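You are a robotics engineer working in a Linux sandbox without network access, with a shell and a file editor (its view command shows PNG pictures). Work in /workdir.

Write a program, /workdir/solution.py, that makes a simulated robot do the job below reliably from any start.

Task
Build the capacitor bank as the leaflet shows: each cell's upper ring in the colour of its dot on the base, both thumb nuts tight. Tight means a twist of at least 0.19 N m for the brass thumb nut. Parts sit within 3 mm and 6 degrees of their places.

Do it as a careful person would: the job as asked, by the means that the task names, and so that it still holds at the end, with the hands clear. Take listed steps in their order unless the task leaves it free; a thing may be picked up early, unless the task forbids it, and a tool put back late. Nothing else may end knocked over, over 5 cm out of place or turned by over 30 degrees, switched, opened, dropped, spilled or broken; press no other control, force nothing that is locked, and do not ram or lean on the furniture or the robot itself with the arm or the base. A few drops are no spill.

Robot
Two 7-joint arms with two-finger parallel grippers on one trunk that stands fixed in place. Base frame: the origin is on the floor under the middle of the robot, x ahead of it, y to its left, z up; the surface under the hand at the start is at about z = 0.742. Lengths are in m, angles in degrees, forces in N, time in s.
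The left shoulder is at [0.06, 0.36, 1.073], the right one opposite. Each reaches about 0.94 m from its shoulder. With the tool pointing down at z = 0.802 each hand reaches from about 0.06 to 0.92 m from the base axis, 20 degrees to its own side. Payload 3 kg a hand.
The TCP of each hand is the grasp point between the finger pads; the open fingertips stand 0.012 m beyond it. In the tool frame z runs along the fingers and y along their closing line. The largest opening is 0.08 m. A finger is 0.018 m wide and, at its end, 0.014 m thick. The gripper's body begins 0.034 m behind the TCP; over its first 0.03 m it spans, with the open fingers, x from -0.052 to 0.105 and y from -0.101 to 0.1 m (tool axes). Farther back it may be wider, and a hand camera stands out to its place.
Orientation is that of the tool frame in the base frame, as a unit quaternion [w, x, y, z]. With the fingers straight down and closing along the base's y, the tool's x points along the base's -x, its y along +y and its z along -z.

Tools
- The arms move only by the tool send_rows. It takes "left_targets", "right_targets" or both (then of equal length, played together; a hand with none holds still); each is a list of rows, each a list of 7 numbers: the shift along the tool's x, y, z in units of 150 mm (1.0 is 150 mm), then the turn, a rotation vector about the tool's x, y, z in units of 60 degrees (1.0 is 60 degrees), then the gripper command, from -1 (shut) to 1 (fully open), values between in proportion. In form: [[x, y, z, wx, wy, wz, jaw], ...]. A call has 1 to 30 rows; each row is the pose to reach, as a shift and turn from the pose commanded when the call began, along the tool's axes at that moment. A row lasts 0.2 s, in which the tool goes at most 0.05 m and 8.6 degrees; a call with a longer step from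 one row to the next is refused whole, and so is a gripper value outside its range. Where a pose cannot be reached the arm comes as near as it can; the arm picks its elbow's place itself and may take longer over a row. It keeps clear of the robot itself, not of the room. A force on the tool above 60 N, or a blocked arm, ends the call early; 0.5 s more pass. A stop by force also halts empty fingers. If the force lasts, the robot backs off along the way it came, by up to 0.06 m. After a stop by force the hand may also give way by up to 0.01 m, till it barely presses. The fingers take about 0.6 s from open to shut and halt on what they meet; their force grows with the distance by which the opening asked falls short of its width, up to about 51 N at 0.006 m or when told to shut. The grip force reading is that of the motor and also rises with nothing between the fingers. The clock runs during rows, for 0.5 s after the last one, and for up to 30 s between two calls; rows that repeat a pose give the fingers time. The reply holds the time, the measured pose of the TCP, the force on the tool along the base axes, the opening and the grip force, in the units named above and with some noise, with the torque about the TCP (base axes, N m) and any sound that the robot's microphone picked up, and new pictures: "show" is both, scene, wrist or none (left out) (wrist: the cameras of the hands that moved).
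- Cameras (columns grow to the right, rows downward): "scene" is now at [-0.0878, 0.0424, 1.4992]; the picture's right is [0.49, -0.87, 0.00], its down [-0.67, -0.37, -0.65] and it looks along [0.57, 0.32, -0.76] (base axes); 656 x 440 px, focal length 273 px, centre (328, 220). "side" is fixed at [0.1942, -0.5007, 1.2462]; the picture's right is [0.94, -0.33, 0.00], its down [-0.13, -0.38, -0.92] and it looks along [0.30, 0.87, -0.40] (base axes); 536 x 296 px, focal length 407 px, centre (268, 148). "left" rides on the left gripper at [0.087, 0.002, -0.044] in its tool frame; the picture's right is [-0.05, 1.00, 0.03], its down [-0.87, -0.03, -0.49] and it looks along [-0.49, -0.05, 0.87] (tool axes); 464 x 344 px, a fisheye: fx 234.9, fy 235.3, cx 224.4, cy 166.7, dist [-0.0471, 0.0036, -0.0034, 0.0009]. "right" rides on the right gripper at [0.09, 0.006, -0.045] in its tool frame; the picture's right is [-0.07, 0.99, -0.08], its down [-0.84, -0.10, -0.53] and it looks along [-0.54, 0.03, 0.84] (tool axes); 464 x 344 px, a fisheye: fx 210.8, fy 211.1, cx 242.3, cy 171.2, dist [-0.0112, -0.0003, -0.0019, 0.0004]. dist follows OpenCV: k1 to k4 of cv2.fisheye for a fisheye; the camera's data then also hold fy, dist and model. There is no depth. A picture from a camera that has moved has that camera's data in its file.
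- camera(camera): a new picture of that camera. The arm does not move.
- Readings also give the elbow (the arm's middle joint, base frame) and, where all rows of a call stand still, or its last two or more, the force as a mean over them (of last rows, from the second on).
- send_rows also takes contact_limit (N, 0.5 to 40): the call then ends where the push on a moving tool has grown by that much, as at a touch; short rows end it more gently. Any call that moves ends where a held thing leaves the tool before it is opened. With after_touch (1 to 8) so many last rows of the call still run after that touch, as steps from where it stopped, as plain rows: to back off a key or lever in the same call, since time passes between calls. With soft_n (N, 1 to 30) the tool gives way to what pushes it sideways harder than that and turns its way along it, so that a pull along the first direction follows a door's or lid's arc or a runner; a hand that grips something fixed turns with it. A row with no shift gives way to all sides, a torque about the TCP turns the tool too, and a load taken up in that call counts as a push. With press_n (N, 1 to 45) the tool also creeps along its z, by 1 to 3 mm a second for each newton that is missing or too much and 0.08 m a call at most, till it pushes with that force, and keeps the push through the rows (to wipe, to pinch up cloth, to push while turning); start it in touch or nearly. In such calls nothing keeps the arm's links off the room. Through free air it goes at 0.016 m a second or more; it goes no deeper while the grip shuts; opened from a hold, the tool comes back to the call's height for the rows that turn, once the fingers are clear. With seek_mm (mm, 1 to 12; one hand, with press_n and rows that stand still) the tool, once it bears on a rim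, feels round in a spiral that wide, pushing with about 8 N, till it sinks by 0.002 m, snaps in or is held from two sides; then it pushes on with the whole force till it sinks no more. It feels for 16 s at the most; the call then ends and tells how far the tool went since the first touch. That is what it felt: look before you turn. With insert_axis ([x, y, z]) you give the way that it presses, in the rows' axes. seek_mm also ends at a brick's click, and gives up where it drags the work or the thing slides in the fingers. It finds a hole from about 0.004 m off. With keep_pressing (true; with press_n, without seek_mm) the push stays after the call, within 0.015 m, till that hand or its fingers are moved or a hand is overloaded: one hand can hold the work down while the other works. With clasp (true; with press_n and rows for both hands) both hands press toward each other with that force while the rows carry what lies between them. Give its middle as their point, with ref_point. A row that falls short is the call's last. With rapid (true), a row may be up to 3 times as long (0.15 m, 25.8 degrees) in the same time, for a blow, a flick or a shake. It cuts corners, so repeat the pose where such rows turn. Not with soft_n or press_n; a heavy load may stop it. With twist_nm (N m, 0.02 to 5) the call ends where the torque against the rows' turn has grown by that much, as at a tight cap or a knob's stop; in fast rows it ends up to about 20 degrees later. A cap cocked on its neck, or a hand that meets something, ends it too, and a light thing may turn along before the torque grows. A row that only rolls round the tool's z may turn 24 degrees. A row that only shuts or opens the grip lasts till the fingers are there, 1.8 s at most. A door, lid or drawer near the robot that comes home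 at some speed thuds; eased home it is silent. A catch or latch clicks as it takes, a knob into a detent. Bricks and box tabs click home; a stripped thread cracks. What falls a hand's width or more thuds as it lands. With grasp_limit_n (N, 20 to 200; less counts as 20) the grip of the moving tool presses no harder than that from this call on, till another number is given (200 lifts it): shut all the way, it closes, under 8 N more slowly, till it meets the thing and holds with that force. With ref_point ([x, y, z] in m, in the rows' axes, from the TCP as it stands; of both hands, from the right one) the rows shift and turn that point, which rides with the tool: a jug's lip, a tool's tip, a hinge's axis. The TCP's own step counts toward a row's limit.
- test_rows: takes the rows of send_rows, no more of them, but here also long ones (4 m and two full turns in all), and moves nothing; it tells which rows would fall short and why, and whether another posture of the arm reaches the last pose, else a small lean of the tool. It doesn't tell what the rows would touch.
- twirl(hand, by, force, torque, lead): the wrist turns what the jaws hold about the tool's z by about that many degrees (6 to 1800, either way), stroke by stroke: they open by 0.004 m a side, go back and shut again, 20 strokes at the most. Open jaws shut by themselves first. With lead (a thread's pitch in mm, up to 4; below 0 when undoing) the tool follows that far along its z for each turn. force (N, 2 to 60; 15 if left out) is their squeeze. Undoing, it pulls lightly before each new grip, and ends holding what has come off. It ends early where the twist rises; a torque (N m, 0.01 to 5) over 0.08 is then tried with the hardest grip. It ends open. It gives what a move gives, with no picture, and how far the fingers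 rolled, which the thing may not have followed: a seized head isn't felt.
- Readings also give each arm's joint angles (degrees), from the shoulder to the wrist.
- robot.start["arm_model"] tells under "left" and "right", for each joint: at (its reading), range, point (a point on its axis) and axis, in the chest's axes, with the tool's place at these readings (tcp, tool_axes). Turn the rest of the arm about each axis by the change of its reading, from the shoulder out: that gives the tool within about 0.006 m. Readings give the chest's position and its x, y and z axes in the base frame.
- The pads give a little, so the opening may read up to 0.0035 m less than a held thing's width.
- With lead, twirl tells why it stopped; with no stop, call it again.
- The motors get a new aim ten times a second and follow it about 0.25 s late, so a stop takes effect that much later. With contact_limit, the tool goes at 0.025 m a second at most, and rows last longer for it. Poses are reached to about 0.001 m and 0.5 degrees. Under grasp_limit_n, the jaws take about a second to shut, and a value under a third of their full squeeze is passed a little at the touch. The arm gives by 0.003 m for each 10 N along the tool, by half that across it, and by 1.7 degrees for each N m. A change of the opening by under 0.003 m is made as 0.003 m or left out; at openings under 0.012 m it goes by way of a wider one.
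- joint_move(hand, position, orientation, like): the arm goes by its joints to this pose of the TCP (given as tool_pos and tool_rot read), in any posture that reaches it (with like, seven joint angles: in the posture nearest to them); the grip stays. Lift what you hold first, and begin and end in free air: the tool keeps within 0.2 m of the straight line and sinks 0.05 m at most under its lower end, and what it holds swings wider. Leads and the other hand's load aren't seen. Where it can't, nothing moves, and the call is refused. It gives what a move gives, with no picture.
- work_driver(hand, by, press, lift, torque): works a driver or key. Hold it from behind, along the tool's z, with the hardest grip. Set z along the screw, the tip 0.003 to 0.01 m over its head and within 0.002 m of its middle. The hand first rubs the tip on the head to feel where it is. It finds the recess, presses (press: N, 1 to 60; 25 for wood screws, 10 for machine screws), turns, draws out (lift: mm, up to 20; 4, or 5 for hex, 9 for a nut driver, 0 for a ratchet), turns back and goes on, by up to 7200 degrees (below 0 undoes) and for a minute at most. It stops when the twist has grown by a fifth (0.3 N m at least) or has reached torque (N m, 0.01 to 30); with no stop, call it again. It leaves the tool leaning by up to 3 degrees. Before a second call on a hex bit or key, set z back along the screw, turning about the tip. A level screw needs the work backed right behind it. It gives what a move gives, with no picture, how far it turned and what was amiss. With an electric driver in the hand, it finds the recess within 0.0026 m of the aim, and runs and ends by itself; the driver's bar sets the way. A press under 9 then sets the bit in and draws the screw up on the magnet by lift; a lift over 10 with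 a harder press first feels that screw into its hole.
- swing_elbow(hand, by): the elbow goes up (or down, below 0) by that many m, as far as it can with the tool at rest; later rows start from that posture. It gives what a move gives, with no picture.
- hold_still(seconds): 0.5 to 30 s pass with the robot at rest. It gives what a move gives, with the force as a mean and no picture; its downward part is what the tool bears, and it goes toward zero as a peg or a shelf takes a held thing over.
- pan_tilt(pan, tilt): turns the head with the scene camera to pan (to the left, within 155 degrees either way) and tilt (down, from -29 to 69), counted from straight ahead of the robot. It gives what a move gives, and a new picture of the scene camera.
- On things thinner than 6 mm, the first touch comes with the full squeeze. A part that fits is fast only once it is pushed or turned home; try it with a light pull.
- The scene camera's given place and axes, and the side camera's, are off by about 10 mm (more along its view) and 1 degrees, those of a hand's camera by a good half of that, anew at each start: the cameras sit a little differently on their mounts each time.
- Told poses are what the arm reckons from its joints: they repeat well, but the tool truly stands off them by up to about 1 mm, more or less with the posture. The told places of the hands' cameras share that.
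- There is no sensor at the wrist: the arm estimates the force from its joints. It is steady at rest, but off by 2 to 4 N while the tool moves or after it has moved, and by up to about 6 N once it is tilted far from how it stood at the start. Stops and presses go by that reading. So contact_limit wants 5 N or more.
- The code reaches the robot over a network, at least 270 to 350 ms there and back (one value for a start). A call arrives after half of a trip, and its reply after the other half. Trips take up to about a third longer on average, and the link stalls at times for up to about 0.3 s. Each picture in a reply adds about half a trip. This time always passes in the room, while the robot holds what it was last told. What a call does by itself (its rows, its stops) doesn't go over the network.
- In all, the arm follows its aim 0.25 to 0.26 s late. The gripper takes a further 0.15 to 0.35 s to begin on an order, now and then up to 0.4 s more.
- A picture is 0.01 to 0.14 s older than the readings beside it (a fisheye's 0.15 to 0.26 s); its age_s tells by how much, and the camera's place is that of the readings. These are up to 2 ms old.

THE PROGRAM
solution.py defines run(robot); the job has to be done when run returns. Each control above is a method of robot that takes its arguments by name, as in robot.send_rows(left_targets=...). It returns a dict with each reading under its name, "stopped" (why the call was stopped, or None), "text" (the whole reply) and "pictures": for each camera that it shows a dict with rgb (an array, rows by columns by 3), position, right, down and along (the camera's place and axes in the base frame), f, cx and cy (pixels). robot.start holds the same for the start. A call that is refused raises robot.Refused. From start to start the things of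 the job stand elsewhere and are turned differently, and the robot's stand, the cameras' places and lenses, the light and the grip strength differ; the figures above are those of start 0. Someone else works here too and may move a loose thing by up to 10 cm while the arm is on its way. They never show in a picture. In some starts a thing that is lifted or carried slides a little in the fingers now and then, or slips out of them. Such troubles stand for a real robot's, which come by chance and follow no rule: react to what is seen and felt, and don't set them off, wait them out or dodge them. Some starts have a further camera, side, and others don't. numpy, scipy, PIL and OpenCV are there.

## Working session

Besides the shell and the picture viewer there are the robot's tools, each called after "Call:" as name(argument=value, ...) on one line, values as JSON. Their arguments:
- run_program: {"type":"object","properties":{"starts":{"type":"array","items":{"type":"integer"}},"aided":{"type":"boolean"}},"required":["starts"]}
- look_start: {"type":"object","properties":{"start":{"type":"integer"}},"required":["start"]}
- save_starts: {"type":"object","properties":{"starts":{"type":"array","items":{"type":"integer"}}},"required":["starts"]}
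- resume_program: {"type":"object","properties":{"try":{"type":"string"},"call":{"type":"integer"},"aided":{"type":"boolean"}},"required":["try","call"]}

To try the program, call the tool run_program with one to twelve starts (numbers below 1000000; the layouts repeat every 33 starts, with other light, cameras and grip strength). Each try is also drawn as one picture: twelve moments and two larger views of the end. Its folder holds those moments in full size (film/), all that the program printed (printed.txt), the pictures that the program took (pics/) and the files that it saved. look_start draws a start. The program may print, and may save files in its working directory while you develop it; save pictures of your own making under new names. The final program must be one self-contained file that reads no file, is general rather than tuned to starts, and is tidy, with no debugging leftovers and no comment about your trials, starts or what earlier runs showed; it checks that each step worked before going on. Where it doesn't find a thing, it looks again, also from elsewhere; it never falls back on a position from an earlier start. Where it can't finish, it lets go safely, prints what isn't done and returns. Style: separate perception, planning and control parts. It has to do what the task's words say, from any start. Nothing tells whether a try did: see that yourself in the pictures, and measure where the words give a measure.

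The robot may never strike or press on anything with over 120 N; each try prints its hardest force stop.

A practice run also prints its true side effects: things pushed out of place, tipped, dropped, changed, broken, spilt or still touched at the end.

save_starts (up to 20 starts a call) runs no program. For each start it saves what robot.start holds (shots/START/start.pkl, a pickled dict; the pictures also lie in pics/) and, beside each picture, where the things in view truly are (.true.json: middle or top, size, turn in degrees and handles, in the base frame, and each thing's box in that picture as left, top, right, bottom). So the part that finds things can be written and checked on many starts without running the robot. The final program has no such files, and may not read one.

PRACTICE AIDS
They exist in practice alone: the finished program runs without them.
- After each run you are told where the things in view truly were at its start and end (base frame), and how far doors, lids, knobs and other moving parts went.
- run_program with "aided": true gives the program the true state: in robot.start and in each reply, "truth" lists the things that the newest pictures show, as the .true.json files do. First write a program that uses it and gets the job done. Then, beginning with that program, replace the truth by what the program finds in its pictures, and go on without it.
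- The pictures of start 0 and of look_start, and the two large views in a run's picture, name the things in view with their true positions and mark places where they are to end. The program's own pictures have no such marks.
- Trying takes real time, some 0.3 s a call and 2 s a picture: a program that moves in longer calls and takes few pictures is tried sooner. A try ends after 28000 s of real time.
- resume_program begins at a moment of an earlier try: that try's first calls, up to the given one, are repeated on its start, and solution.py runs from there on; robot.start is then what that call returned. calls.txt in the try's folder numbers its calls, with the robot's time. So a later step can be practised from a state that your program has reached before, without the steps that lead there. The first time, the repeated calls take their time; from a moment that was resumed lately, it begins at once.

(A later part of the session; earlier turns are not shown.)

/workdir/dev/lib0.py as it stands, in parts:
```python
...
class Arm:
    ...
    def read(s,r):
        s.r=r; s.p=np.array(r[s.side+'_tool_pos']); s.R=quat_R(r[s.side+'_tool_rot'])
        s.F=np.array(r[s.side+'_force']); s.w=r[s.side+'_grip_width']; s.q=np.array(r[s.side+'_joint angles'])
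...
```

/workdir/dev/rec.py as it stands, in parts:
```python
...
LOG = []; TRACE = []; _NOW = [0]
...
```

```bash
cd /workdir && cat dev/build.py dev/rec.py dev/off.py dev/tplan.py dev/dims.py dev/mont.py; ls; ls runs 2>/dev/null | tail -30
```

```text
import sys,glob
parts=sorted(glob.glob('/workdir/src/*.py'))+['/workdir/dev/'+a+'.py' for a in sys.argv[1:]]
open('/workdir/solution.py','w').write(''.join(open(p).read() for p in parts).rstrip('\n')+'\n')
open('/workdir/dev/sol.py','w').write(''.join(open(p).read() for p in sorted(glob.glob('/workdir/src/*.py'))))


# ---- dev recorder ----
import pickle as _pk, contextlib as _cl, time as _time, sys as _sys, traceback as _tb
np.set_printoptions(suppress=True, precision=2, linewidth=200)
LOG = []; TRACE = []; _NOW = [0]
def trace(tag, *a):
    if tag == 'plan':
        p = a[0]; print(f'   [{len(LOG)-1}] t={_NOW[0]:.0f} cost {p.cost:.1f} at {p.part.frame[:3,3]*1e3} tilt {angle_between(p.take[:3,2],-Z):.0f}/{angle_between(p.leave[:3,2],-Z):.0f} grip {p.grip.tool[:3,3]*1e3}')
        TRACE.append((len(LOG)-1, tag, p.part.kind, p.take, p.leave, p.grip.tool, p.slot and p.slot.name)); return
    kind, shape, guess, frame, views, screens, support, sure = a
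    v = views[0]; R = v.tool[:3, :3].T if tag == 'held' else np.eye(3)
    print(f'      [{len(LOG)-1}] {tag} {kind} d {(R@(frame-guess)[:3,3]*1e3).round(1)} r {(R@rotation_vector(frame[:3,:3]@guess[:3,:3].T)).round(1)} sup {support:.2f} {sure:.2f}')
    TRACE.append((len(LOG)-1, tag, kind, guess, frame, [(s.frame, s.half, s.round, s.holes) for s in screens], support, shape.unit / MM, v.eye.correction))
class _Rec:
    def __init__(s, robot): s._r = robot; s.start = robot.start; s.Refused = robot.Refused; LOG.append(('start', {}, robot.start))
    def __getattr__(s, name):
        f = getattr(s._r, name)
        def call(**kw):
            try: r = f(**kw)
            except s.Refused as e:
                LOG.append((name, kw, {'refused': str(e)})); print(f'   [{len(LOG)-1}] {name} REFUSED {e}'); raise
            LOG.append((name, kw, r)); _NOW[0] = r.get('clock', _NOW[0])
            if r.get('stopped') and 'as was asked' not in r['stopped']: print(f'   [{len(LOG)-1}] {name} STOP {r["stopped"]}')
            for k in r:
                if not k.startswith(('left_', 'right_', 'chest', 'head')) and k not in ('stopped', 'text', 'clock', 'truth', 'pictures'): print(f'   [{len(LOG)-1}] KEY {k}: {r[k]}')
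            return r
        return call
_run = run
def run(robot):
    try:
        with open('out.txt', 'w') as f, _cl.redirect_stdout(f):
            try: _run(_Rec(robot))
            except Exception: _tb.print_exc(file=f)
            print('cpu', round(_time.process_time(), 1))
    finally: _pk.dump(LOG, open('log.pkl', 'wb')); _pk.dump(TRACE, open('trace.pkl', 'wb'))
    print(''.join(open('out.txt').readlines()[-2:])[-250:])
import sys,pickle,glob,numpy as np
sys.path.insert(0,'/workdir/dev')
from sol import *
from truth import truth
np.set_printoptions(suppress=True, precision=4, linewidth=200)
def tool_of(r,side):
    return pose(r[side+'_tool_pos'],Rotation.from_quat(np.roll(r[side+'_tool_rot'],-1)).as_matrix())
def load(run):
    L=pickle.load(open(f'/workdir/runs/{run}/log.pkl','rb'))
    st=L[0][2]
    E={s:Eye(st['pictures'][s],tool_of(st,s)) for s in('left','right')}
    V={}; W={'left':.08,'right':.08}
    for i,(n,kw,r) in enumerate(L):
        for s in W:
            if s+'_grip_width' in r: W[s]=r[s+'_grip_width']
        if n=='camera' and kw['camera'] in E:
            s=kw['camera']; V[i]=View(r['pictures'][s],E[s],W[s]); V[i].side=s; V[i].i=i
    return L,E,V
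import os
SURVEYS=sorted([os.path.basename(r) for r in glob.glob('/workdir/runs/009*')+glob.glob('/workdir/runs/010*')],key=lambda r:int(r.split('start')[1]))
def survey(run,redo=False):
    L,E,V=load(run); vs=list(V.values()); st=L[0][2]; f=f'/workdir/runs/{run}/cal.pkl'
    if redo or not os.path.exists(f):
        sc=st['pictures']['scene']; aim=sc['position']+sc['along']*(.756-sc['position'][2])/sc['along'][2]
        b=find_base(vs[0],aim,.4); out={}
        for side in E:
            b=calibrate(E[side],[v for v in vs[1:] if v.side==side][:8],*b,side=='right'); out[side]=(b,E[side].correction)
        pickle.dump(out,open(f,'wb'))
    out=pickle.load(open(f,'rb'))
    for s in E: E[s].correction=out[s][1]
    return L,E,vs,out
import sys,os,time; sys.path.insert(0,'/workdir/dev')
from dims import *
class Fake: Refused=Exception
def job_of(r):
    L,E,vs,o=survey(r); rb=Fake(); rb.start=L[0][2]; J=Job(rb); S0=pickle.load(open(f'/workdir/runs/{r}/scene.pkl','rb'))
    S=Scene(S0.base,S0.scale); S.mat,S.parts,S.fixtures,S.area=S0.mat,S0.parts,S0.fixtures,S0.area; S.fixtures.update({name: S.block(*c) for name, c in FURNITURE.items()})
    J.scene=S; J.planner=Planner(S,J.arms)
    for a in J.arms: a.eye.correction=o[a.side][1]
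    return J
if __name__=='__main__':
  for r in SURVEYS[int(sys.argv[1])::int(sys.argv[2])]:
    J=job_of(r); S=J.scene; out=[]; t=time.time()
    try:
      for step in J.steps:
        for _ in range(14):
            slots=[s for s in step if s.part is None]
            if not slots: break
            p=J.choose(slots); out.append('%s%s:%.1f(%.0f/%.0f)'%(p.arm.side[0].upper(),(p.slot.name[:2]+p.slot.name[-1]) if p.slot else '>'+p.part.kind[:2]+('E' if not p.grip.final else ''),p.cost,angle_between(p.take[:3,2],-Z),angle_between(p.leave[:3,2],-Z)))
            p.part.frame=p.leave@inverse(p.grip.tool)
            if p.slot: p.slot.part=p.part; p.part.built_in=True
            for a in J.arms: a.parked=a is not p.arm
    except Stuck as e: out.append(str(e))
    print(r,round(time.time()-t),' '.join(out),flush=True)
from off import *
from scipy.spatial import cKDTree
def truth_pose(t):
    R=turn(Z,t['turn'] if 'turn' in t else t['yaw'])
    if 'cell' in t['name'] and 'frame' not in t['name']: R=R@turn(X,t.get('tilt',0))
    return pose(t['centre'],R)
def fit_dims(make,d0,cases,spread=LEVEL,rounds=4,sig=2.):
    """cases: (pose,scale,views,screens)"""
    d=np.array(d0,float); cases=[list(c) for c in cases]
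    for it in range(rounds):
        H=np.eye(len(d))/sig**2; g=(d-d0)/sig**2; sup=[]
        for c in cases:
            T,s,views,scr=c; sh=make(d,s); T,su=fit(sh,T,views,spread,(3,2,2),scr); c[0]=T; sup.append(su)
            dP=np.stack([(make(d+e*1e-4,s).edges[:,0]-sh.edges[:,0])*1e4 for e in np.eye(len(d))]); tree=cKDTree(sh.edges[:,0])
            J=[];r=[];w=[]
            for v in views:
                m=match_edges(v,sh,inverse(v.frame)@T,2.5,scr)
                if not m: continue
                f=lambda T,P:(v.project(carry(T,P))*m.across).sum(1)-m.found
                i=tree.query(m.points)[1]; r0=f(T,m.points)
                J.append(np.stack([(f(T,m.points+1e-2*p[i])-r0)*100 for p in dP]+[(f(nudged(T,e*1e-3,pose(T[:3,3])),m.points)-r0)*1e3 for e in np.diag(spread)],1)); r.append(r0); w.append(m.trust/(1+(r0/.7)**2)**1.5)
            if not J: continue
            J,r,w=np.vstack(J),np.concatenate(r),np.concatenate(w); A=(J.T*w)@J; b=(J.T*w)@r; n=len(d); A[n:,n:]+=np.eye(6)
            S=A[:n,n:]@inverse(A[n:,n:]); H+=A[:n,:n]-S@A[n:,:n]; g+=b[:n]-S@b[n:]
        d=d-1.3*np.linalg.solve(H,g)
    print(d.round(2),'+-',np.sqrt(np.diag(inverse(H))).round(2),'support',np.percentile(sup,[0,20,50,100]).round(2))
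    return d,cases
def overlay(v,sh,T,size=230,r=None,screens=(),gamma=.75):
    e,o=sh.facing(carry(inverse(T),v.frame[:3,3])); P=carry(T,e[:,0]); u=v.project(P); c=(u.min(0)+u.max(0))/2; r=r or (u.max(0)-u.min(0)).max()*.65; u=u[v.shows(P,screens)]
    k=-size/2/r; M=np.array([[k,0,size/2-k*c[0]],[0,k,size/2-k*c[1]]])
    im=cv2.warpAffine(v.rgb,M,(size,size),flags=cv2.INTER_CUBIC); im=(255*(im.clip(0,255)/255)**gamma).astype(np.uint8)[...,::-1].copy()
    for p in u@M[:,:2].T+M[:,2]: cv2.circle(im,tuple(np.rint(p*8).astype(int)),7,(0,255,0),-1,cv2.LINE_AA,3)
    return im
def sheet(ims,cols,f='m'):
    ims=list(ims)
    while len(ims)%cols: ims.append(ims[0]*0)
    cv2.imwrite(f'/workdir/v/{f}.png',np.vstack([np.hstack(ims[i:i+cols]) for i in range(0,len(ims),cols)]))
def nearest(vs,p,n,maxang=62):
    c=[v for v in vs if v.shows(p) and angle_between(v.frame[:3,3]-p,Z)<maxang]; c.sort(key=lambda v:length(v.frame[:3,3]-p)); return c[:n]
import sys,cv2,numpy as np,os
# usage: mont.py out scale cols [rot] files...
out,sc,cols=sys.argv[1],float(sys.argv[2]),int(sys.argv[3]); fs=sys.argv[4:]
rot=False; crop=None
if fs[0]=='rot': rot=True; fs=fs[1:]
if fs[0].startswith('crop'): crop=list(map(int,fs[0][5:].split(','))); fs=fs[1:]
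ims=[]
for f in fs:
    im=cv2.imread(f)
    if crop: im=im[crop[1]:crop[3],crop[0]:crop[2]]
    if rot: im=im[::-1,::-1]
    im=cv2.resize(im,None,fx=sc,fy=sc,interpolation=cv2.INTER_CUBIC if sc>=1 else cv2.INTER_AREA).copy()
    cv2.putText(im,os.path.basename(f)[:-4],(4,16),0,0.55,(0,255,255),2); ims.append(im)
H=max(i.shape[0] for i in ims);W=max(i.shape[1] for i in ims)
ims=[cv2.copyMakeBorder(i,0,H-i.shape[0],0,W-i.shape[1],0) for i in ims]
while len(ims)%cols: ims.append(ims[0]*0)
cv2.imwrite(out,np.vstack([np.hstack(ims[i:i+cols]) for i in range(0,len(ims),cols)]))
dev
pics
runs
shots
solution.py
src
start0
v
003_start0
004_start0
006_start4
007_start4
008_start4
009_start0
009_start24
009_start28
009_start7
010_start11
010_start13
010_start17
010_start21
010_start26
010_start3
010_start30
010_start6
```

View /workdir/start0/pics/000_scene.png

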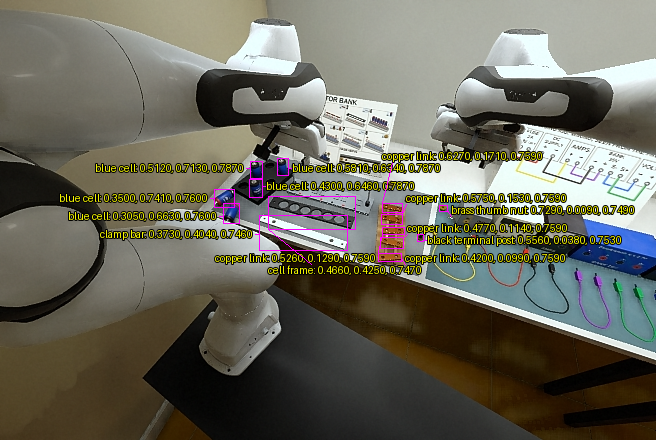

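```bash
cd /workdir && python3 dev/build.py rec && python3 -c "import ast;ast.parse(open('solution.py').read())" && ps aux | grep tplan | head
```

```text
agent     3103  0.0  0.0   4320  2668 ?        S    22:23   0:00 grep tplan
```

Call:
run_program(starts=[0,11,17], aided=true)

```text
start 0: the program ran to its end; ended at 736 s after 364 calls; force stops 0; side effects: bank cell4 is still touched; picture: runs/011_start0/film.png
truly, at the start (base frame, m): blue cell middle [0.35, 0.741, 0.76], turned -99.0 degrees; blue cell middle [0.43, 0.646, 0.787], turned 152.0 degrees; blue cell middle [0.512, 0.713, 0.787], turned -89.0 degrees; blue cell middle [0.305, 0.663, 0.76], turned 112.0 degrees; blue cell middle [0.711, 0.793, 0.76], turned -157.0 degrees; blue cell middle [0.581, 0.634, 0.787], turned 38.0 degrees; copper link middle [0.42, 0.099, 0.759], turned -55.0 degrees; copper link middle [0.477, 0.114, 0.759], turned 104.0 degrees; copper link middle [0.526, 0.129, 0.759], turned 122.0 degrees; copper link middle [0.575, 0.153, 0.759], turned -77.0 degrees; copper link middle [0.627, 0.171, 0.759], turned -76.0 degrees; cell frame middle [0.466, 0.425, 0.747], turned -79.0 degrees; clamp bar middle [0.373, 0.404, 0.746], turned -82.0 degrees; red terminal post middle [0.704, 0.137, 0.753], turned -123.0 degrees; black terminal post middle [0.556, 0.038, 0.753], turned 2.0 degrees; brass thumb nut middle [0.729, 0.009, 0.749], turned 135.0 degrees
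truly, at the end (base frame, m): blue cell middle [0.565, 0.425, 0.799], turned 38.0 degrees; blue cell middle [0.43, 0.646, 0.787], turned 152.0 degrees; blue cell middle [0.512, 0.713, 0.787], turned -89.0 degrees; blue cell middle [0.579, 0.338, 0.799], turned 40.0 degrees; blue cell middle [0.555, 0.506, 0.829], turned -112.0 degrees; blue cell middle [0.581, 0.634, 0.787], turned 38.0 degrees; copper link middle [0.42, 0.099, 0.759], turned -55.0 degrees; copper link middle [0.583, 0.316, 0.76], turned 99.0 degrees; copper link middle [0.569, 0.403, 0.76], turned 100.0 degrees; copper link middle [0.643, 0.07, 0.745], turned -171.0 degrees; copper link middle [0.556, 0.491, 0.76], turned -81.0 degrees; cell frame middle [0.569, 0.403, 0.778], turned 99.0 degrees; clamp bar middle [0.373, 0.404, 0.746], turned -82.0 degrees; red terminal post middle [0.704, 0.137, 0.753], turned -123.0 degrees; black terminal post middle [0.556, 0.038, 0.753], turned 2.0 degrees; brass thumb nut middle [0.729, 0.009, 0.749], turned 135.0 degrees
<run_path>.Stuck: the cell 1 does not go in
cpu 103.0

start 11: the program ran to its end; ended at 198 s after 125 calls; force stops 0; side effects: bank link3 is still touched; picture: runs/011_start11/film.png
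truly, at the start (base frame, m): blue cell middle [0.319, 0.464, 0.758], turned 111.0 degrees; blue cell middle [0.454, 0.499, 0.785], turned 134.0 degrees; blue cell middle [0.518, 0.587, 0.785], turned 148.0 degrees; blue cell middle [0.638, 0.33, 0.758], turned -22.0 degrees; blue cell middle [0.308, 0.554, 0.758], turned 122.0 degrees; blue cell middle [0.608, 0.525, 0.785], turned -137.0 degrees; copper link middle [0.482, -0.043, 0.756], turned -73.0 degrees; copper link middle [0.533, -0.02, 0.756], turned 105.0 degrees; copper link middle [0.588, -0.01, 0.756], turned -46.0 degrees; copper link middle [0.639, 0.013, 0.756], turned -50.0 degrees; copper link middle [0.681, 0.03, 0.756], turned -55.0 degrees; cell frame middle [0.436, 0.185, 0.744], turned 96.0 degrees; clamp bar middle [0.372, 0.134, 0.743], turned 97.0 degrees; red terminal post middle [0.541, -0.103, 0.751], turned 32.0 degrees; black terminal post middle [0.846, -0.062, 0.751], turned 50.0 degrees; brass thumb nut middle [0.763, -0.116, 0.746], turned -24.0 degrees
truly, at the end (base frame, m): blue cell middle [0.319, 0.464, 0.758], turned 111.0 degrees; blue cell middle [0.454, 0.499, 0.785], turned 134.0 degrees; blue cell middle [0.518, 0.587, 0.785], turned 148.0 degrees; blue cell middle [0.638, 0.33, 0.758], turned -22.0 degrees; blue cell middle [0.308, 0.554, 0.758], turned 122.0 degrees; blue cell middle [0.608, 0.525, 0.785], turned -137.0 degrees; copper link middle [0.486, -0.041, 0.756], turned -72.0 degrees; copper link middle [0.536, -0.018, 0.756], turned 106.0 degrees; copper link middle [0.591, -0.008, 0.756], turned -46.0 degrees; copper link middle [0.534, 0.324, 0.77], turned -77.0 degrees; copper link middle [0.684, 0.033, 0.756], turned -55.0 degrees; cell frame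 middle [0.436, 0.185, 0.744], turned 96.0 degrees; clamp bar middle [0.372, 0.134, 0.743], turned 97.0 degrees; red terminal post middle [0.541, -0.103, 0.751], turned 32.0 degrees; black terminal post middle [0.846, -0.062, 0.751], turned 50.0 degrees; brass thumb nut middle [0.763, -0.116, 0.746], turned -24.0 degrees
<run_path>.Stuck: the lower link 1 does not go in
cpu 14.3

start 17: the program ran to its end; ended at 608 s after 285 calls; force stops 0; side effects: bank cell5 is still touched; picture: runs/011_start17/film.png
truly, at the start (base frame, m): blue cell middle [0.54, 0.367, 0.792], turned -41.0 degrees; blue cell middle [0.538, 0.296, 0.792], turned -141.0 degrees; blue cell middle [0.613, 0.365, 0.792], turned -55.0 degrees; blue cell middle [0.638, 0.462, 0.766], turned -134.0 degrees; blue cell middle [0.81, 0.425, 0.766], turned 54.0 degrees; blue cell middle [0.684, 0.292, 0.792], turned 8.0 degrees; copper link middle [0.494, -0.181, 0.765], turned -98.0 degrees; copper link middle [0.546, -0.177, 0.765], turned -73.0 degrees; copper link middle [0.595, -0.17, 0.765], turned 115.0 degrees; copper link middle [0.64, -0.166, 0.765], turned 106.0 degrees; copper link middle [0.69, -0.158, 0.765], turned 108.0 degrees; cell frame middle [0.491, 0.061, 0.753], turned -98.0 degrees; clamp bar middle [0.459, 0.263, 0.752], turned 84.0 degrees; red terminal post middle [0.596, -0.325, 0.759], turned -20.0 degrees; black terminal post middle [0.49, -0.303, 0.759], turned 165.0 degrees; brass thumb nut middle [0.563, -0.286, 0.755], turned 174.0 degrees
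truly, at the end (base frame, m): blue cell middle [0.54, 0.367, 0.792], turned -41.0 degrees; blue cell middle [0.538, 0.296, 0.792], turned -141.0 degrees; blue cell middle [0.613, 0.365, 0.792], turned -55.0 degrees; blue cell middle [0.64, 0.463, 0.766], turned -132.0 degrees; blue cell middle [0.811, 0.425, 0.766], turned 55.0 degrees; blue cell middle [0.616, 0.049, 0.828], turned 54.0 degrees; copper link middle [0.494, -0.181, 0.765], turned -98.0 degrees; copper link middle [0.598, -0.012, 0.765], turned -105.0 degrees; copper link middle [0.619, 0.07, 0.765], turned 75.0 degrees; copper link middle [0.641, 0.152, 0.765], turned 75.0 degrees; copper link middle [0.647, -0.266, 0.751], turned 177.0 degrees; cell frame middle [0.619, 0.07, 0.783], turned -105.0 degrees; clamp bar middle [0.459, 0.263, 0.752], turned 84.0 degrees; red terminal post middle [0.596, -0.325, 0.759], turned -20.0 degrees; black terminal post middle [0.49, -0.303, 0.759], turned 165.0 degrees; brass thumb nut middle [0.563, -0.286, 0.755], turned 174.0 degrees
<run_path>.Stuck: the cell 4 does not go in
cpu 144.1
```

```bash
cd /workdir && cut -c1-170 runs/011_start0/out.txt | head -210
```

```text
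   [3] KEY left joints allow a turn about the tool's z of: [260.0, -120.0]
   [4] KEY taken: 
   [6] KEY left joints allow a turn about the tool's z of: [130.0, -210.0]
   [7] KEY taken: 
   [9] KEY left joints allow a turn about the tool's z of: [160.0, -250.0]
   [10] KEY taken: 
   [13] KEY left joints allow a turn about the tool's z of: [220.0, -130.0]
   [14] KEY taken: 
   [16] KEY left joints allow a turn about the tool's z of: [260.0, -160.0]
   [17] KEY taken: 
   [19] KEY left joints allow a turn about the tool's z of: [240.0, -90.0]
   [20] KEY taken: 
   [22] KEY left joints allow a turn about the tool's z of: [260.0, -70.0]
   [23] KEY taken: 
   [25] KEY left joints allow a turn about the tool's z of: [290.0, -40.0]
   [26] KEY taken: 
   [28] KEY left joints allow a turn about the tool's z of: [290.0, -30.0]
   [29] KEY taken: 
   [31] KEY left joints allow a turn about the tool's z of: [360.0, -30.0]
   [32] KEY taken: 
   [34] KEY left joints allow a turn about the tool's z of: [290.0, -40.0]
   [35] KEY taken: 
   [38] KEY left joints allow a turn about the tool's z of: [180.0, -160.0]
   [39] KEY taken: 
   [41] KEY left joints allow a turn about the tool's z of: [160.0, -210.0]
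   [42] KEY taken: 
   [44] KEY left joints allow a turn about the tool's z of: [170.0, -170.0]
   [45] KEY taken: 
   [48] KEY right joints allow a turn about the tool's z of: [220.0, -130.0]
   [49] KEY taken: 
   [51] KEY right joints allow a turn about the tool's z of: [190.0, -150.0]
   [52] KEY taken: 
   [54] KEY right joints allow a turn about the tool's z of: [70.0, -270.0]
   [55] KEY taken: 
   [57] KEY right joints allow a turn about the tool's z of: [70.0, -270.0]
   [58] KEY taken: 
   [60] KEY right joints allow a turn about the tool's z of: [60.0, -330.0]
   [61] KEY taken: 
   [63] KEY right joints allow a turn about the tool's z of: [60.0, -290.0]
   [64] KEY taken: 
   [66] KEY right joints allow a turn about the tool's z of: [80.0, -310.0]
   [67] KEY taken: 
   [69] KEY right joints allow a turn about the tool's z of: [10.0, -330.0]
   [70] KEY taken: 
   [72] KEY right joints allow a turn about the tool's z of: [40.0, -320.0]
   [73] KEY taken: 
   [75] KEY right joints allow a turn about the tool's z of: [70.0, -300.0]
   [76] KEY taken: 
   [78] KEY right joints allow a turn about the tool's z of: [50.0, -300.0]
   [79] KEY taken: 
   [81] KEY right joints allow a turn about the tool's z of: [50.0, -300.0]
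   [82] KEY taken: 
   [84] KEY right joints allow a turn about the tool's z of: [60.0, -290.0]
   [85] KEY taken: 
left hand: link to lower link 1
   [85] t=114 cost 3.8 at [626.64 170.71 762.28] tilt 10/10 grip [ 0.    0.   10.73]
   [88] KEY left joints allow a turn about the tool's z of: [360.0, -30.0]
   [89] KEY taken: 
      [89] see link d [-0.6 -2.5 -1.4] r [-0. -0. -0.] sup 0.79 0.62
   [90] KEY left joints allow a turn about the tool's z of: [360.0, -30.0]
   [91] KEY left joints allow a turn about the tool's z of: [360.0, -20.0]
   [92] KEY left joints allow a turn about the tool's z of: [360.0, -20.0]
   grip 0.0199 0.02102412222428058
   [93] KEY left joints allow a turn about the tool's z of: [350.0, -30.0]
   [95] KEY taken: 
      [95] held link d [-2.4  0.4  1.3] r [0.  0.2 0.1] sup 0.84 0.00
      [95] base base d [ 0.2 -1.   0.1] r [-0. -0. -0.] sup 0.91 0.00
   [96] KEY left joints allow a turn about the tool's z of: [340.0, -70.0]
   [97] KEY taken: 
      [97] held link d [ 0.5  0.1 -0.2] r [-0.   0.3 -0.3] sup 0.78 0.00
      [97] base base d [-0.9  1.   0.2] r [-0. -0. -0.] sup 0.81 0.00
   [98] KEY left joints allow a turn about the tool's z of: [340.0, -70.0]
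   [98] KEY stopped in row 10 (left hand): the force on the tool changed by as much as was asked; the commanded pose now lies on the row's line, as far along as the tool 
   tool miss [-0.87 -0.87 -3.63] [ 0.2  0.4 -0.2] True
   [99] KEY taken: 
      [99] held link d [-0.2 -0.1  0.5] r [0.1 0.4 0. ] sup 0.83 0.00
   in hand 1.1 2.8 0.8
   [100] KEY left joints allow a turn about the tool's z of: [340.0, -70.0]
   [101] KEY taken: 
      [101] held link d [ 0.3  0.2 -0.2] r [-0.   0.  -0.1] sup 0.76 0.00
      [101] base base d [ 0.3  0.2 -0. ] r [-0. -0.  0.] sup 0.80 0.00
   [102] KEY left joints allow a turn about the tool's z of: [340.0, -70.0]
   [102] KEY stopped in row 10 (left hand): the force on the tool changed by as much as was asked; the commanded pose now lies on the row's line, as far along as the tool
   tool miss [-0.53 -0.58 -3.53] [-0.4  0.4 -1.8] True
   [103] KEY taken: 
      [103] held link d [-0.4 -0.1  0.3] r [0.1 0.1 0.1] sup 0.82 0.00
   in hand 0.5 3.0 0.5
   [104] KEY left joints allow a turn about the tool's z of: [340.0, -70.0]
   [105] KEY taken: 
      [105] held link d [ 0.5  0.  -0.4] r [ 0.   0.1 -0. ] sup 0.79 0.00
      [105] base base d [-0.2  0.   0.1] r [-0. -0. -0.] sup 0.76 0.00
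   [106] KEY left joints allow a turn about the tool's z of: [340.0, -70.0]
   [106] KEY stopped in row 9 (left hand): the force on the tool changed by as much as was asked; the commanded pose now lies on the row's line, as far along as the tool 
   tool miss [-0.58 -0.55 -3.39] [-0.2  0.   0.2] True
   [107] KEY taken: 
      [107] held link d [-0.5 -0.   0.4] r [ 0.  -0.   0.2] sup 0.80 0.00
   in hand 0.9 3.0 0.2
   [108] KEY left joints allow a turn about the tool's z of: [340.0, -70.0]
   [109] KEY taken: 
      [109] held link d [ 0.5 -0.1 -0.5] r [ 0.   0.1 -0.1] sup 0.77 0.00
      [109] base base d [-0.1 -0.1  0.1] r [-0. -0. -0.] sup 0.77 0.00
   [110] KEY left joints allow a turn about the tool's z of: [340.0, -70.0]
   tool miss [-0.44 -0.69  0.29] [ 0.   0.8 -1.2] False
   [111] KEY taken: 
      [111] held link d [-0.1  0.   0.1] r [-0.  0.  0.] sup 0.81 0.00
   in hand 1.5 -0.3 0.2
   [112] KEY left joints allow a turn about the tool's z of: [340.0, -70.0]
   [113] KEY left joints allow a turn about the tool's z of: [310.0, -20.0]
   [114] KEY left joints allow a turn about the tool's z of: [310.0, -20.0]
   [115] KEY taken: 
      [115] base base d [ 0.6 -0.5 -0.3] r [-0. -0.  0.] sup 0.85 0.00
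      [115] see link d [ 0.2 -1.3 -0. ] r [-0.  -0.  -0.1] sup 0.83 0.67
lower link 1 True [ 0.67 -0.14  0.42]
left hand: link to a free spot
   [115] t=180 cost 2.9 at [574.55 153.29 759.6 ] tilt 0/0 grip [0.   0.   9.35]
   [117] KEY left joints allow a turn about the tool's z of: [280.0, -120.0]
   [118] KEY taken: 
      [118] see link d [ 0.5 -0.7  0.4] r [-0. -0.  0.] sup 0.82 0.66
   [119] KEY left joints allow a turn about the tool's z of: [280.0, -120.0]
   [120] KEY left joints allow a turn about the tool's z of: [280.0, -120.0]
   [121] KEY left joints allow a turn about the tool's z of: [280.0, -120.0]
   grip 0.0707 0.07148201556255397
   [122] KEY left joints allow a turn about the tool's z of: [280.0, -90.0]
   [124] KEY taken: 
      [124] held link d [-0.9 -0.  -0.3] r [ 0.1  0.1 -0. ] sup 0.86 0.00
   [125] KEY left joints allow a turn about the tool's z of: [180.0, -200.0]
   [126] KEY left joints allow a turn about the tool's z of: [180.0, -200.0]
   [127] KEY left joints allow a turn about the tool's z of: [180.0, -200.0]
   [128] KEY left joints allow a turn about the tool's z of: [180.0, -200.0]
left hand: link to a free spot
   [128] t=210 cost 2.9 at [526.43 128.59 759.55] tilt 0/0 grip [0.   0.   9.35]
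   [129] KEY left joints allow a turn about the tool's z of: [180.0, -200.0]
   [131] KEY left joints allow a turn about the tool's z of: [310.0, -100.0]
   [132] KEY taken: 
      [132] see link d [-0.1 -0.6  0.5] r [ 0.  -0.   0.3] sup 0.84 0.69
   [133] KEY left joints allow a turn about the tool's z of: [310.0, -100.0]
   [134] KEY left joints allow a turn about the tool's z of: [310.0, -100.0]
   [135] KEY left joints allow a turn about the tool's z of: [310.0, -100.0]
   grip 0.0707 0.07148201556255397
   [136] KEY left joints allow a turn about the tool's z of: [310.0, -60.0]
   [138] KEY taken: 
      [138] held link d [-2.1  0.3  0.7] r [ 0.1 -1.8 -0.2] sup 0.88 0.00
   [139] KEY left joints allow a turn about the tool's z of: [200.0, -230.0]
   [140] KEY left joints allow a turn about the tool's z of: [200.0, -230.0]
   [140] KEY stopped in row 9 (left hand): the force on the tool changed by as much as was asked; the commanded pose now lies on the row's line, as far along as the tool 
   [141] KEY left joints allow a turn about the tool's z of: [200.0, -230.0]
   [142] KEY left joints allow a turn about the tool's z of: [150.0, -170.0]
left hand: link to lower link 2
   [142] t=243 cost 0.2 at [447.98 209.12 745.87] tilt 0/0 grip [0.   0.   9.35]
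   [143] KEY left joints allow a turn about the tool's z of: [150.0, -170.0]
   [145] KEY left joints allow a turn about the tool's z of: [280.0, -130.0]
   [146] KEY taken: 
      [146] see link d [-0.3  1.8  0. ] r [ 0.  0. -0.] sup 0.90 0.80
   [147] KEY left joints allow a turn about the tool's z of: [280.0, -130.0]
   [148] KEY left joints allow a turn about the tool's z of: [290.0, -140.0]
   [149] KEY left joints allow a turn about the tool's z of: [290.0, -140.0]
   grip 0.0199 0.02102412222428058
   [150] KEY left joints allow a turn about the tool's z of: [240.0, -90.0]
   [152] KEY taken: 
      [152] held link d [-0.8  0.5 -0.3] r [-0.1  0.7  0. ] sup 0.84 0.00
      [152] base base d [ 0. -0. -0.] r [-0.   0.  -0.1] sup 0.91 0.00
   [153] KEY left joints allow a turn about the tool's z of: [350.0, -70.0]
   [154] KEY taken: 
      [154] held link d [-0.  -0.  -0.3] r [ 0.  -0.2  0. ] sup 0.71 0.00
      [154] base base d [-0.5  0.9  0.2] r [-0.  -0.   0.1] sup 0.85 0.00
   [155] KEY left joints allow a turn about the tool's z of: [350.0, -70.0]
   [155] KEY stopped in row 9 (left hand): the force on the tool changed by as much as was asked; the commanded pose now lies on the row's line, as far along as the tool 
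   tool miss [ 0.19 -0.24 -4.73] [0.5 0.8 1. ] True
   [156] KEY taken: 
      [156] held link d [-0.3 -0.   0.8] r [ 0.  -1.3 -0.3] sup 0.78 0.00
   in hand 0.4 3.7 1.3
   [157] KEY left joints allow a turn about the tool's z of: [350.0, -70.0]
   [158] KEY taken: 
      [158] held link d [ 0.4  0.1 -0.9] r [-0.   1.5  0.2] sup 0.71 0.00
      [158] base base d [ 0.1 -0.1 -0. ] r [-0. -0. -0.] sup 0.86 0.00
   [159] KEY left joints allow a turn about the tool's z of: [350.0, -70.0]
   tool miss [-0.23 -0.35 -0.62] [0.1 1.  2.7] False
   [160] KEY taken: 
      [160] held link d [ 0.4 -0.1  0.4] r [ 0.1  0.  -0.1] sup 0.80 0.00
   in hand 0.3 -0.0 0.1
   [161] KEY left joints allow a turn about the tool's z of: [350.0, -70.0]
   [162] KEY left joints allow a turn about the tool's z of: [310.0, -20.0]
   [163] KEY left joints allow a turn about the tool's z of: [310.0, -20.0]
   [164] KEY taken: 
      [164] base base d [ 0.4 -0.9 -0.5] r [-0. -0. -0.] sup 0.91 0.00
      [164] see link d [ 0.3 -0.2  0.1] r [0.  0.  0.1] sup 0.82 0.66
lower link 2 True [ 1.05 -0.08  0.13]
left hand: link to lower link 3
   [164] t=282 cost 1.0 at [477.3  113.91 760.45] tilt 10/10 grip [ 0.    0.   10.73]
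   [166] KEY left joints allow a turn about the tool's z of: [200.0, -210.0]
   [167] KEY taken: 
      [167] see link d [ 0.9 -0.8 -0.3] r [-0.   0.   0.6] sup 0.91 0.57
   [168] KEY left joints allow a turn about the tool's z of: [200.0, -210.0]
   [169] KEY left joints allow a turn about the tool's z of: [210.0, -220.0]
   [170] KEY left joints allow a turn about the tool's z of: [210.0, -220.0]
   grip 0.0199 0.02102412222428058
   [171] KEY left joints allow a turn about the tool's z of: [150.0, -180.0]
   [173] KEY taken: 
      [173] held link d [-0.2  0.4 -0.2] r [-0.1  0.9 -0.1] sup 0.82 0.00
      [173] base base d [ 1.   0.4 -0.1] r [-0.  0. -0.] sup 0.93 0.00
   [174] KEY left joints allow a turn about the tool's z of: [170.0, -240.0]
   [175] KEY taken: 
      [175] held link d [-0.1  0.1  0.5] r [-0.  -0.5  0.1] sup 0.73 0.00
      [175] base base d [ 0.3 -0.4  0.6] r [ 0.  -0.  -0.1] sup 0.85 0.00
   [176] KEY left joints allow a turn about the tool's z of: [170.0, -240.0]
   tool miss [-0.77  0.14 -1.71] [-0.3  1.3  5. ] False
   [177] KEY taken: 
      [177] held link d [-1.  -0.1  0.8] r [ 0.1 -3.7  0.1] sup 0.75 0.00
   in hand 1.5 1.0 4.0
   [178] KEY left joints allow a turn about the tool's z of: [170.0, -240.0]
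```

View /workdir/runs/011_start0/film.png

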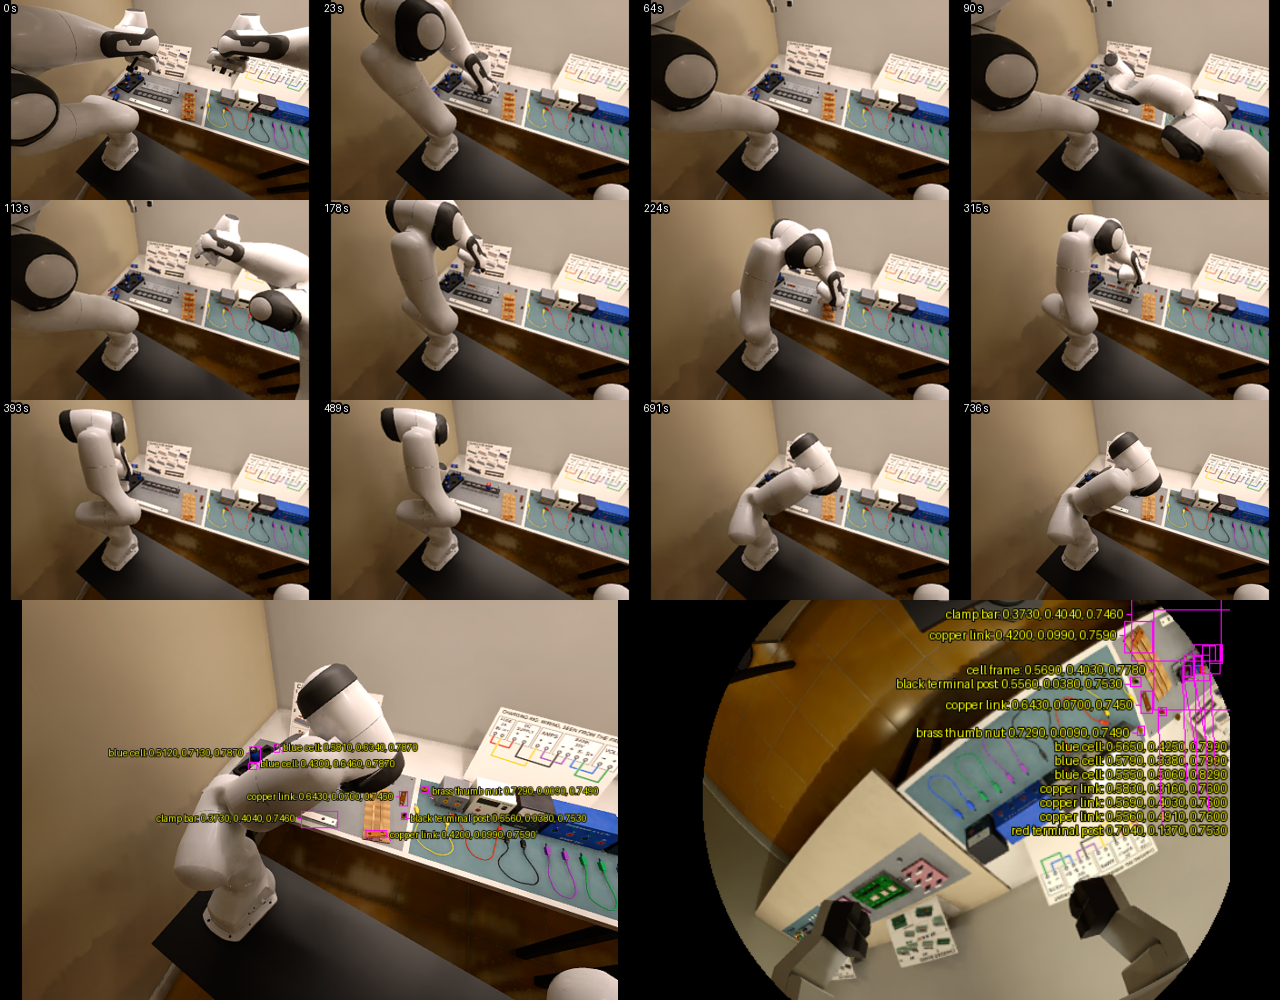

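```bash
cd /workdir && python3 - <<'EOF'
import re
s=open('dev/rec.py').read()
s=s.replace("""            for k in r:
                if not k.startswith(('left_', 'right_', 'chest', 'head')) and k not in ('stopped', 'text', 'clock', 'truth', 'pictures'): print(f'   [{len(LOG)-1}] KEY {k}: {r[k]}')""","""            for k in r:
                if not k.startswith(('left_', 'right_', 'chest', 'head', 'left joints', 'right joints', 'taken', 'stopped')) and k not in ('text', 'clock', 'truth', 'pictures'): print(f'   [{len(LOG)-1}] KEY {k}: {r[k]}')""")
open('dev/rec.py','w').write(s)
EOF
grep -v KEY runs/011_start0/out.txt | sed -n '55,175p' | cut -c1-110 | sed 's/  */ /g'; grep -h KEY runs/011*/out.txt | sed 's/^ *\[[0-9]*\] //' | cut -c1-22 | sort | uniq -c
```

```text
 in hand 0.3 -0.0 0.1
 [164] base base d [ 0.4 -0.9 -0.5] r [-0. -0. -0.] sup 0.91 0.00
 [164] see link d [ 0.3 -0.2 0.1] r [0. 0. 0.1] sup 0.82 0.66
lower link 2 True [ 1.05 -0.08 0.13]
left hand: link to lower link 3
 [164] t=282 cost 1.0 at [477.3 113.91 760.45] tilt 10/10 grip [ 0. 0. 10.73]
 [167] see link d [ 0.9 -0.8 -0.3] r [-0. 0. 0.6] sup 0.91 0.57
 grip 0.0199 0.02102412222428058
 [173] held link d [-0.2 0.4 -0.2] r [-0.1 0.9 -0.1] sup 0.82 0.00
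 [173] base base d [ 1. 0.4 -0.1] r [-0. 0. -0.] sup 0.93 0.00
 [175] held link d [-0.1 0.1 0.5] r [-0. -0.5 0.1] sup 0.73 0.00
 [175] base base d [ 0.3 -0.4 0.6] r [ 0. -0. -0.1] sup 0.85 0.00
 tool miss [-0.77 0.14 -1.71] [-0.3 1.3 5. ] False
 [177] held link d [-1. -0.1 0.8] r [ 0.1 -3.7 0.1] sup 0.75 0.00
 in hand 1.5 1.0 4.0
 [179] held link d [ 0.6 0.2 -0.6] r [-0. 0.5 0. ] sup 0.75 0.00
 [179] base base d [-0.4 1.1 0.2] r [ 0. -0. 0.1] sup 0.84 0.00
 tool miss [ 0.18 0.56 -3.34] [-0.2 1.3 -0.4] True
 [181] held link d [-1.1 -0.2 1. ] r [ 0. -0.6 -0.1] sup 0.74 0.00
 in hand 0.7 1.9 0.4
 [185] base base d [-0. -0.7 -0.6] r [ 0. -0. -0.] sup 0.93 0.00
 [185] see link d [ 0.3 -0.9 -0.1] r [0. 0. 0.5] sup 0.69 0.21
lower link 3 False [0.64 2.38 0.38]
left hand: frame to cell frame
 [185] t=323 cost 0.2 at [466.77 422.87 747.45] tilt 0/0 grip [0. 0. 8.77]
 [188] see frame d [ 0.7 0.9 -0.1] r [0.1 0. 0.2] sup 0.79 0.47
 grip 0.0522 0.052560305560701445
 [194] held frame d [ 1.3 0.5 -0.8] r [-0.1 -0.2 -0.1] sup 0.68 0.00
 [194] base base d [-0.8 0. -0. ] r [-0. -0. 0.1] sup 0.87 0.00
 [196] held frame d [-0.1 0.1 -0. ] r [-0.1 0. -0.1] sup 0.66 0.00
 [196] base base d [-0.2 -0. 0.2] r [ 0. -0. 0.1] sup 0.83 0.00
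 tool miss [ 0.12 -0.88 -84.95] [-0.7 0.3 -3. ] True
 [198] held frame d [ 0.2 -0.1 0. ] r [-0.1 -0.1 0. ] sup 0.68 0.00
 in hand 0.8 10.3 0.2
 [200] held frame d [-0.1 -0.1 -0.1] r [-0.2 -0. 0. ] sup 0.67 0.00
 [200] base base d [-0. -0.2 -0.3] r [ 0. -0. -0.] sup 0.83 0.00
 tool miss [ 0.11 -1.09 -73.36] [ 0.5 0. -1. ] False
 [202] held frame d [-0. 0.1 0.1] r [ 0. 0.3 -0. ] sup 0.68 0.00
 in hand 0.2 -1.0 0.5
 tool miss [-0.08 -0.4 -1.06] [ 0.6 -0.1 2.3] False
 [204] held frame d [ 0.1 -0.1 -0. ] r [-0.1 -0.1 0. ] sup 0.68 0.00
 in hand 0.2 0.5 0.1
 [208] base base d [ 0.2 0.1 -0.3] r [-0. -0. -0.] sup 0.88 0.00
 [208] see frame d [ 0.6 -1. 0.6] r [-0. -0. -0.] sup 0.82 0.63
cell frame True [ 1.24 -0.35 0.09]
left hand: cell to cell 5
 [208] t=372 cost 4.1 at [307.23 660.06 761.11] tilt 25/65 grip [-6.34 0. 30.29]
 [211] see cell d [-1.4 2.4 -0. ] r [-0. 0. -1.3] sup 0.84 0.68
 grip 0.0353 0.036792213892491016
 [217] held cell d [-0.1 0.2 -0.1] r [ 0. 1.3 -0.2] sup 0.81 0.00
 [217] base base d [ 0.6 -1.4 0.8] r [-0. -0. 0.1] sup 0.81 0.00
 [217] see frame d [0. 0. 0.] r [0. 0. 0.] sup 0.00 0.00
 [217] see link d [0. 0. 0.] r [0. 0. 0.] sup 0.00 0.00
 [219] held cell d [-0.1 0.1 0.1] r [ 0. -0.3 -0.2] sup 0.76 0.00
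 [219] base base d [-0.1 2.6 0.8] r [-0. -0. 0.3] sup 0.86 0.00
 [219] see frame d [-0.3 -1.8 0.3] r [-0. -0. -0.5] sup 0.81 0.50
 [219] see link d [-0.7 -0.2 0.2] r [ 0. -0. 0.] sup 0.60 0.29
 tool miss [-2.12 0.34 -1.25] [0.3 0.1 2. ] True
 [221] held cell d [ 0.1 0.1 -0.2] r [ 0. -0.3 -0.1] sup 0.72 0.00
 in hand 2.1 2.0 0.4
 [223] held cell d [-0.1 -0.1 0.1] r [ 0. 0.4 -0.1] sup 0.80 0.00
 [223] base base d [1.1 2. 1.3] r [-0. -0. -0.2] sup 0.80 0.00
 [223] see frame d [-1.6 -2.1 -1.1] r [ 0. -0. -0.] sup 0.83 0.56
 [223] see link d [ 0.1 -0.3 -0.1] r [0. 0. 0.1] sup 0.54 0.24
 tool miss [-0.77 0.17 -0.97] [-0.1 -0.2 1.8] True
 [225] held cell d [ 0. 0. -0.1] r [ 0. -0.4 -0.1] sup 0.71 0.00
 in hand 4.0 0.8 0.5
 [229] base base d [ 0. -0.7 -0.3] r [ 0. -0. -0.] sup 0.81 0.00
 [229] see cell d [0. 0. 0.] r [0. 0. 0.] sup 0.00 0.00
cell 5 False [3.59 1.02 0.53]
left hand: cell to a free spot
 [229] t=424 cost 5.0 at [352.54 738.54 761.11] tilt 10/10 grip [ 0. -17.5 0. ]
 [233] see cell d [-1.4 2. 0.4] r [-0. -0. -0.1] sup 0.84 0.68
 grip 0.0705 0.06727719111769785
trouble: ('the fingers did not close on the cell', array([0.35, 0.74, 0.76]))
left hand: cell to a free spot
 [249] t=469 cost 8.3 at [351.58 740.44 761.11] tilt 30/0 grip [ 0. 17.5 0. ]
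 [252] see cell d [0.4 0.2 0.3] r [0. 0. 0.3] sup 0.84 0.70
 grip 0.0728 0.06727719111769785
trouble: ('the fingers did not close on the cell', array([0.35, 0.74, 0.76]))
left hand: cell to a free spot
 [266] t=508 cost 8.5 at [348.87 739.24 761.11] tilt 27/27 grip [ 6.34 0. -30.29]
 [270] see cell d [0.1 1. 0.4] r [-0. -0. 0.4] sup 0.79 0.61
 grip 0.0355 0.036792213892491016
 [276] held cell d [5.4 0. 0.6] r [ 0.1 2.8 -0.1] sup 0.85 0.00
left hand: cell to cell 3
 [280] t=550 cost 2.0 at [471.39 253.3 761.11] tilt 35/55 grip [-1.64 0. 28.48]
 [284] see cell d [ 3.4 -1.4 -0.3] r [ 0. -0. 0.6] sup 0.79 0.61
 grip 0.0357 0.036792213892491016
 [290] held cell d [-1.4 0.5 2.1] r [ 0. -3.5 -0. ] sup 0.87 0.00
 [290] base base d [-0.4 -1.8 -0.2] r [-0. -0. -0.2] sup 0.75 0.00
 [290] see frame d [ 0.4 1.5 -0.3] r [0. 0. 0.4] sup 0.81 0.49
 [290] see link d [0. 0. 0.] r [0. 0. 0.] sup 0.00 0.00
 [292] held cell d [ 0.1 0. -0.2] r [ 0. 0.1 -0. ] sup 0.81 0.00
 [292] base base d [-0.1 0.5 -0.3] r [-0. -0.1 0. ] sup 0.77 0.00
 [292] see frame d [-1. 0.3 0.7] r [-0.1 -0. -0.3] sup 0.80 0.55
 [292] see link d [-0.1 -0.8 0. ] r [-0. 0. -0.3] sup 0.53 0.14
 tool miss [-0.97 -0.18 -1.65] [2. 1.4 1.1] True
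 [294] held cell d [ 0.5 0. -0.6] r [-0. -2.3 0. ] sup 0.57 0.00
 in hand 1.6 1.6 2.5
 [298] base base d [ 0.5 -0.8 0.7] r [-0. -0. -0.2] sup 0.74 0.00
 [298] see cell d [-1.9 -0.4 -0. ] r [ 0. -0. 0.] sup 0.76 0.56
cell 3 True [2.59 1.72 2.46]
left hand: cell to a free spot
 [298] t=594 cost 6.9 at [712.21 790.71 761.11] tilt 11/11 grip [-1.99 0. 16.64]
 [302] see cell d [-0.1 1.4 1.3] r [-0. -0. 0.2] sup 0.79 0.61
 grip 0.0355 0.036792213892491016
 [309] held cell d [-0.2 0.5 -0.1] r [0. 0.3 0.1] sup 0.76 0.00
left hand: cell to cell 1
 [313] t=649 cost 5.1 at [471.39 253.3 761.11] tilt 45/45 grip [-1.41 0. 28.75]
 [317] see cell d [ 0.5 -0.2 0. ] r [0. 0. 0.7] sup 0.83 0.66
 grip 0.0355 0.036792213892491016
 [323] held cell d [ 0.2 0.3 -0. ] r [-0. 0.4 0. ] sup 0.82 0.00
 [323] base base d [-0.4 -1.6 -0.3] r [-0. -0. 0.1] sup 0.39 0.00
 [323] see frame d [0. 0. 0.] r [0. 0. 0.] sup 0.00 0.00
 [323] see link d [0. 0. 0.] r [0. 0. 0.] sup 0.00 0.00
 [325] held cell d [-0.5 0.3 0.2] r [-0.1 -0.8 0.1] sup 0.76 0.00
 [325] base base d [-0.2 -0.2 -0.2] r [-0. 0. 0.] sup 0.62 0.00
 [325] see frame d [-0.7 0.1 -0.3] r [-0. -0. -1.3] sup 0.27 0.06
 [325] see link d [ 0.7 -0.7 0. ] r [ 0. -0. -0.4] sup 0.29 0.03
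 tool miss [-11.81 -0.23 -11.7 ] [ 0.1 0.6 -0.7] True
    274 KEY left joints allow 
     97 KEY right joints allow
      5 KEY stopped in row 10 
      1 KEY stopped in row 11 
      1 KEY stopped in row 12 
      1 KEY stopped in row 13 
      3 KEY stopped in row 14 
      1 KEY stopped in row 6 (
      3 KEY stopped in row 7 (
     17 KEY stopped in row 8 (
      8 KEY stopped in row 9 (
    244 KEY taken: 
```

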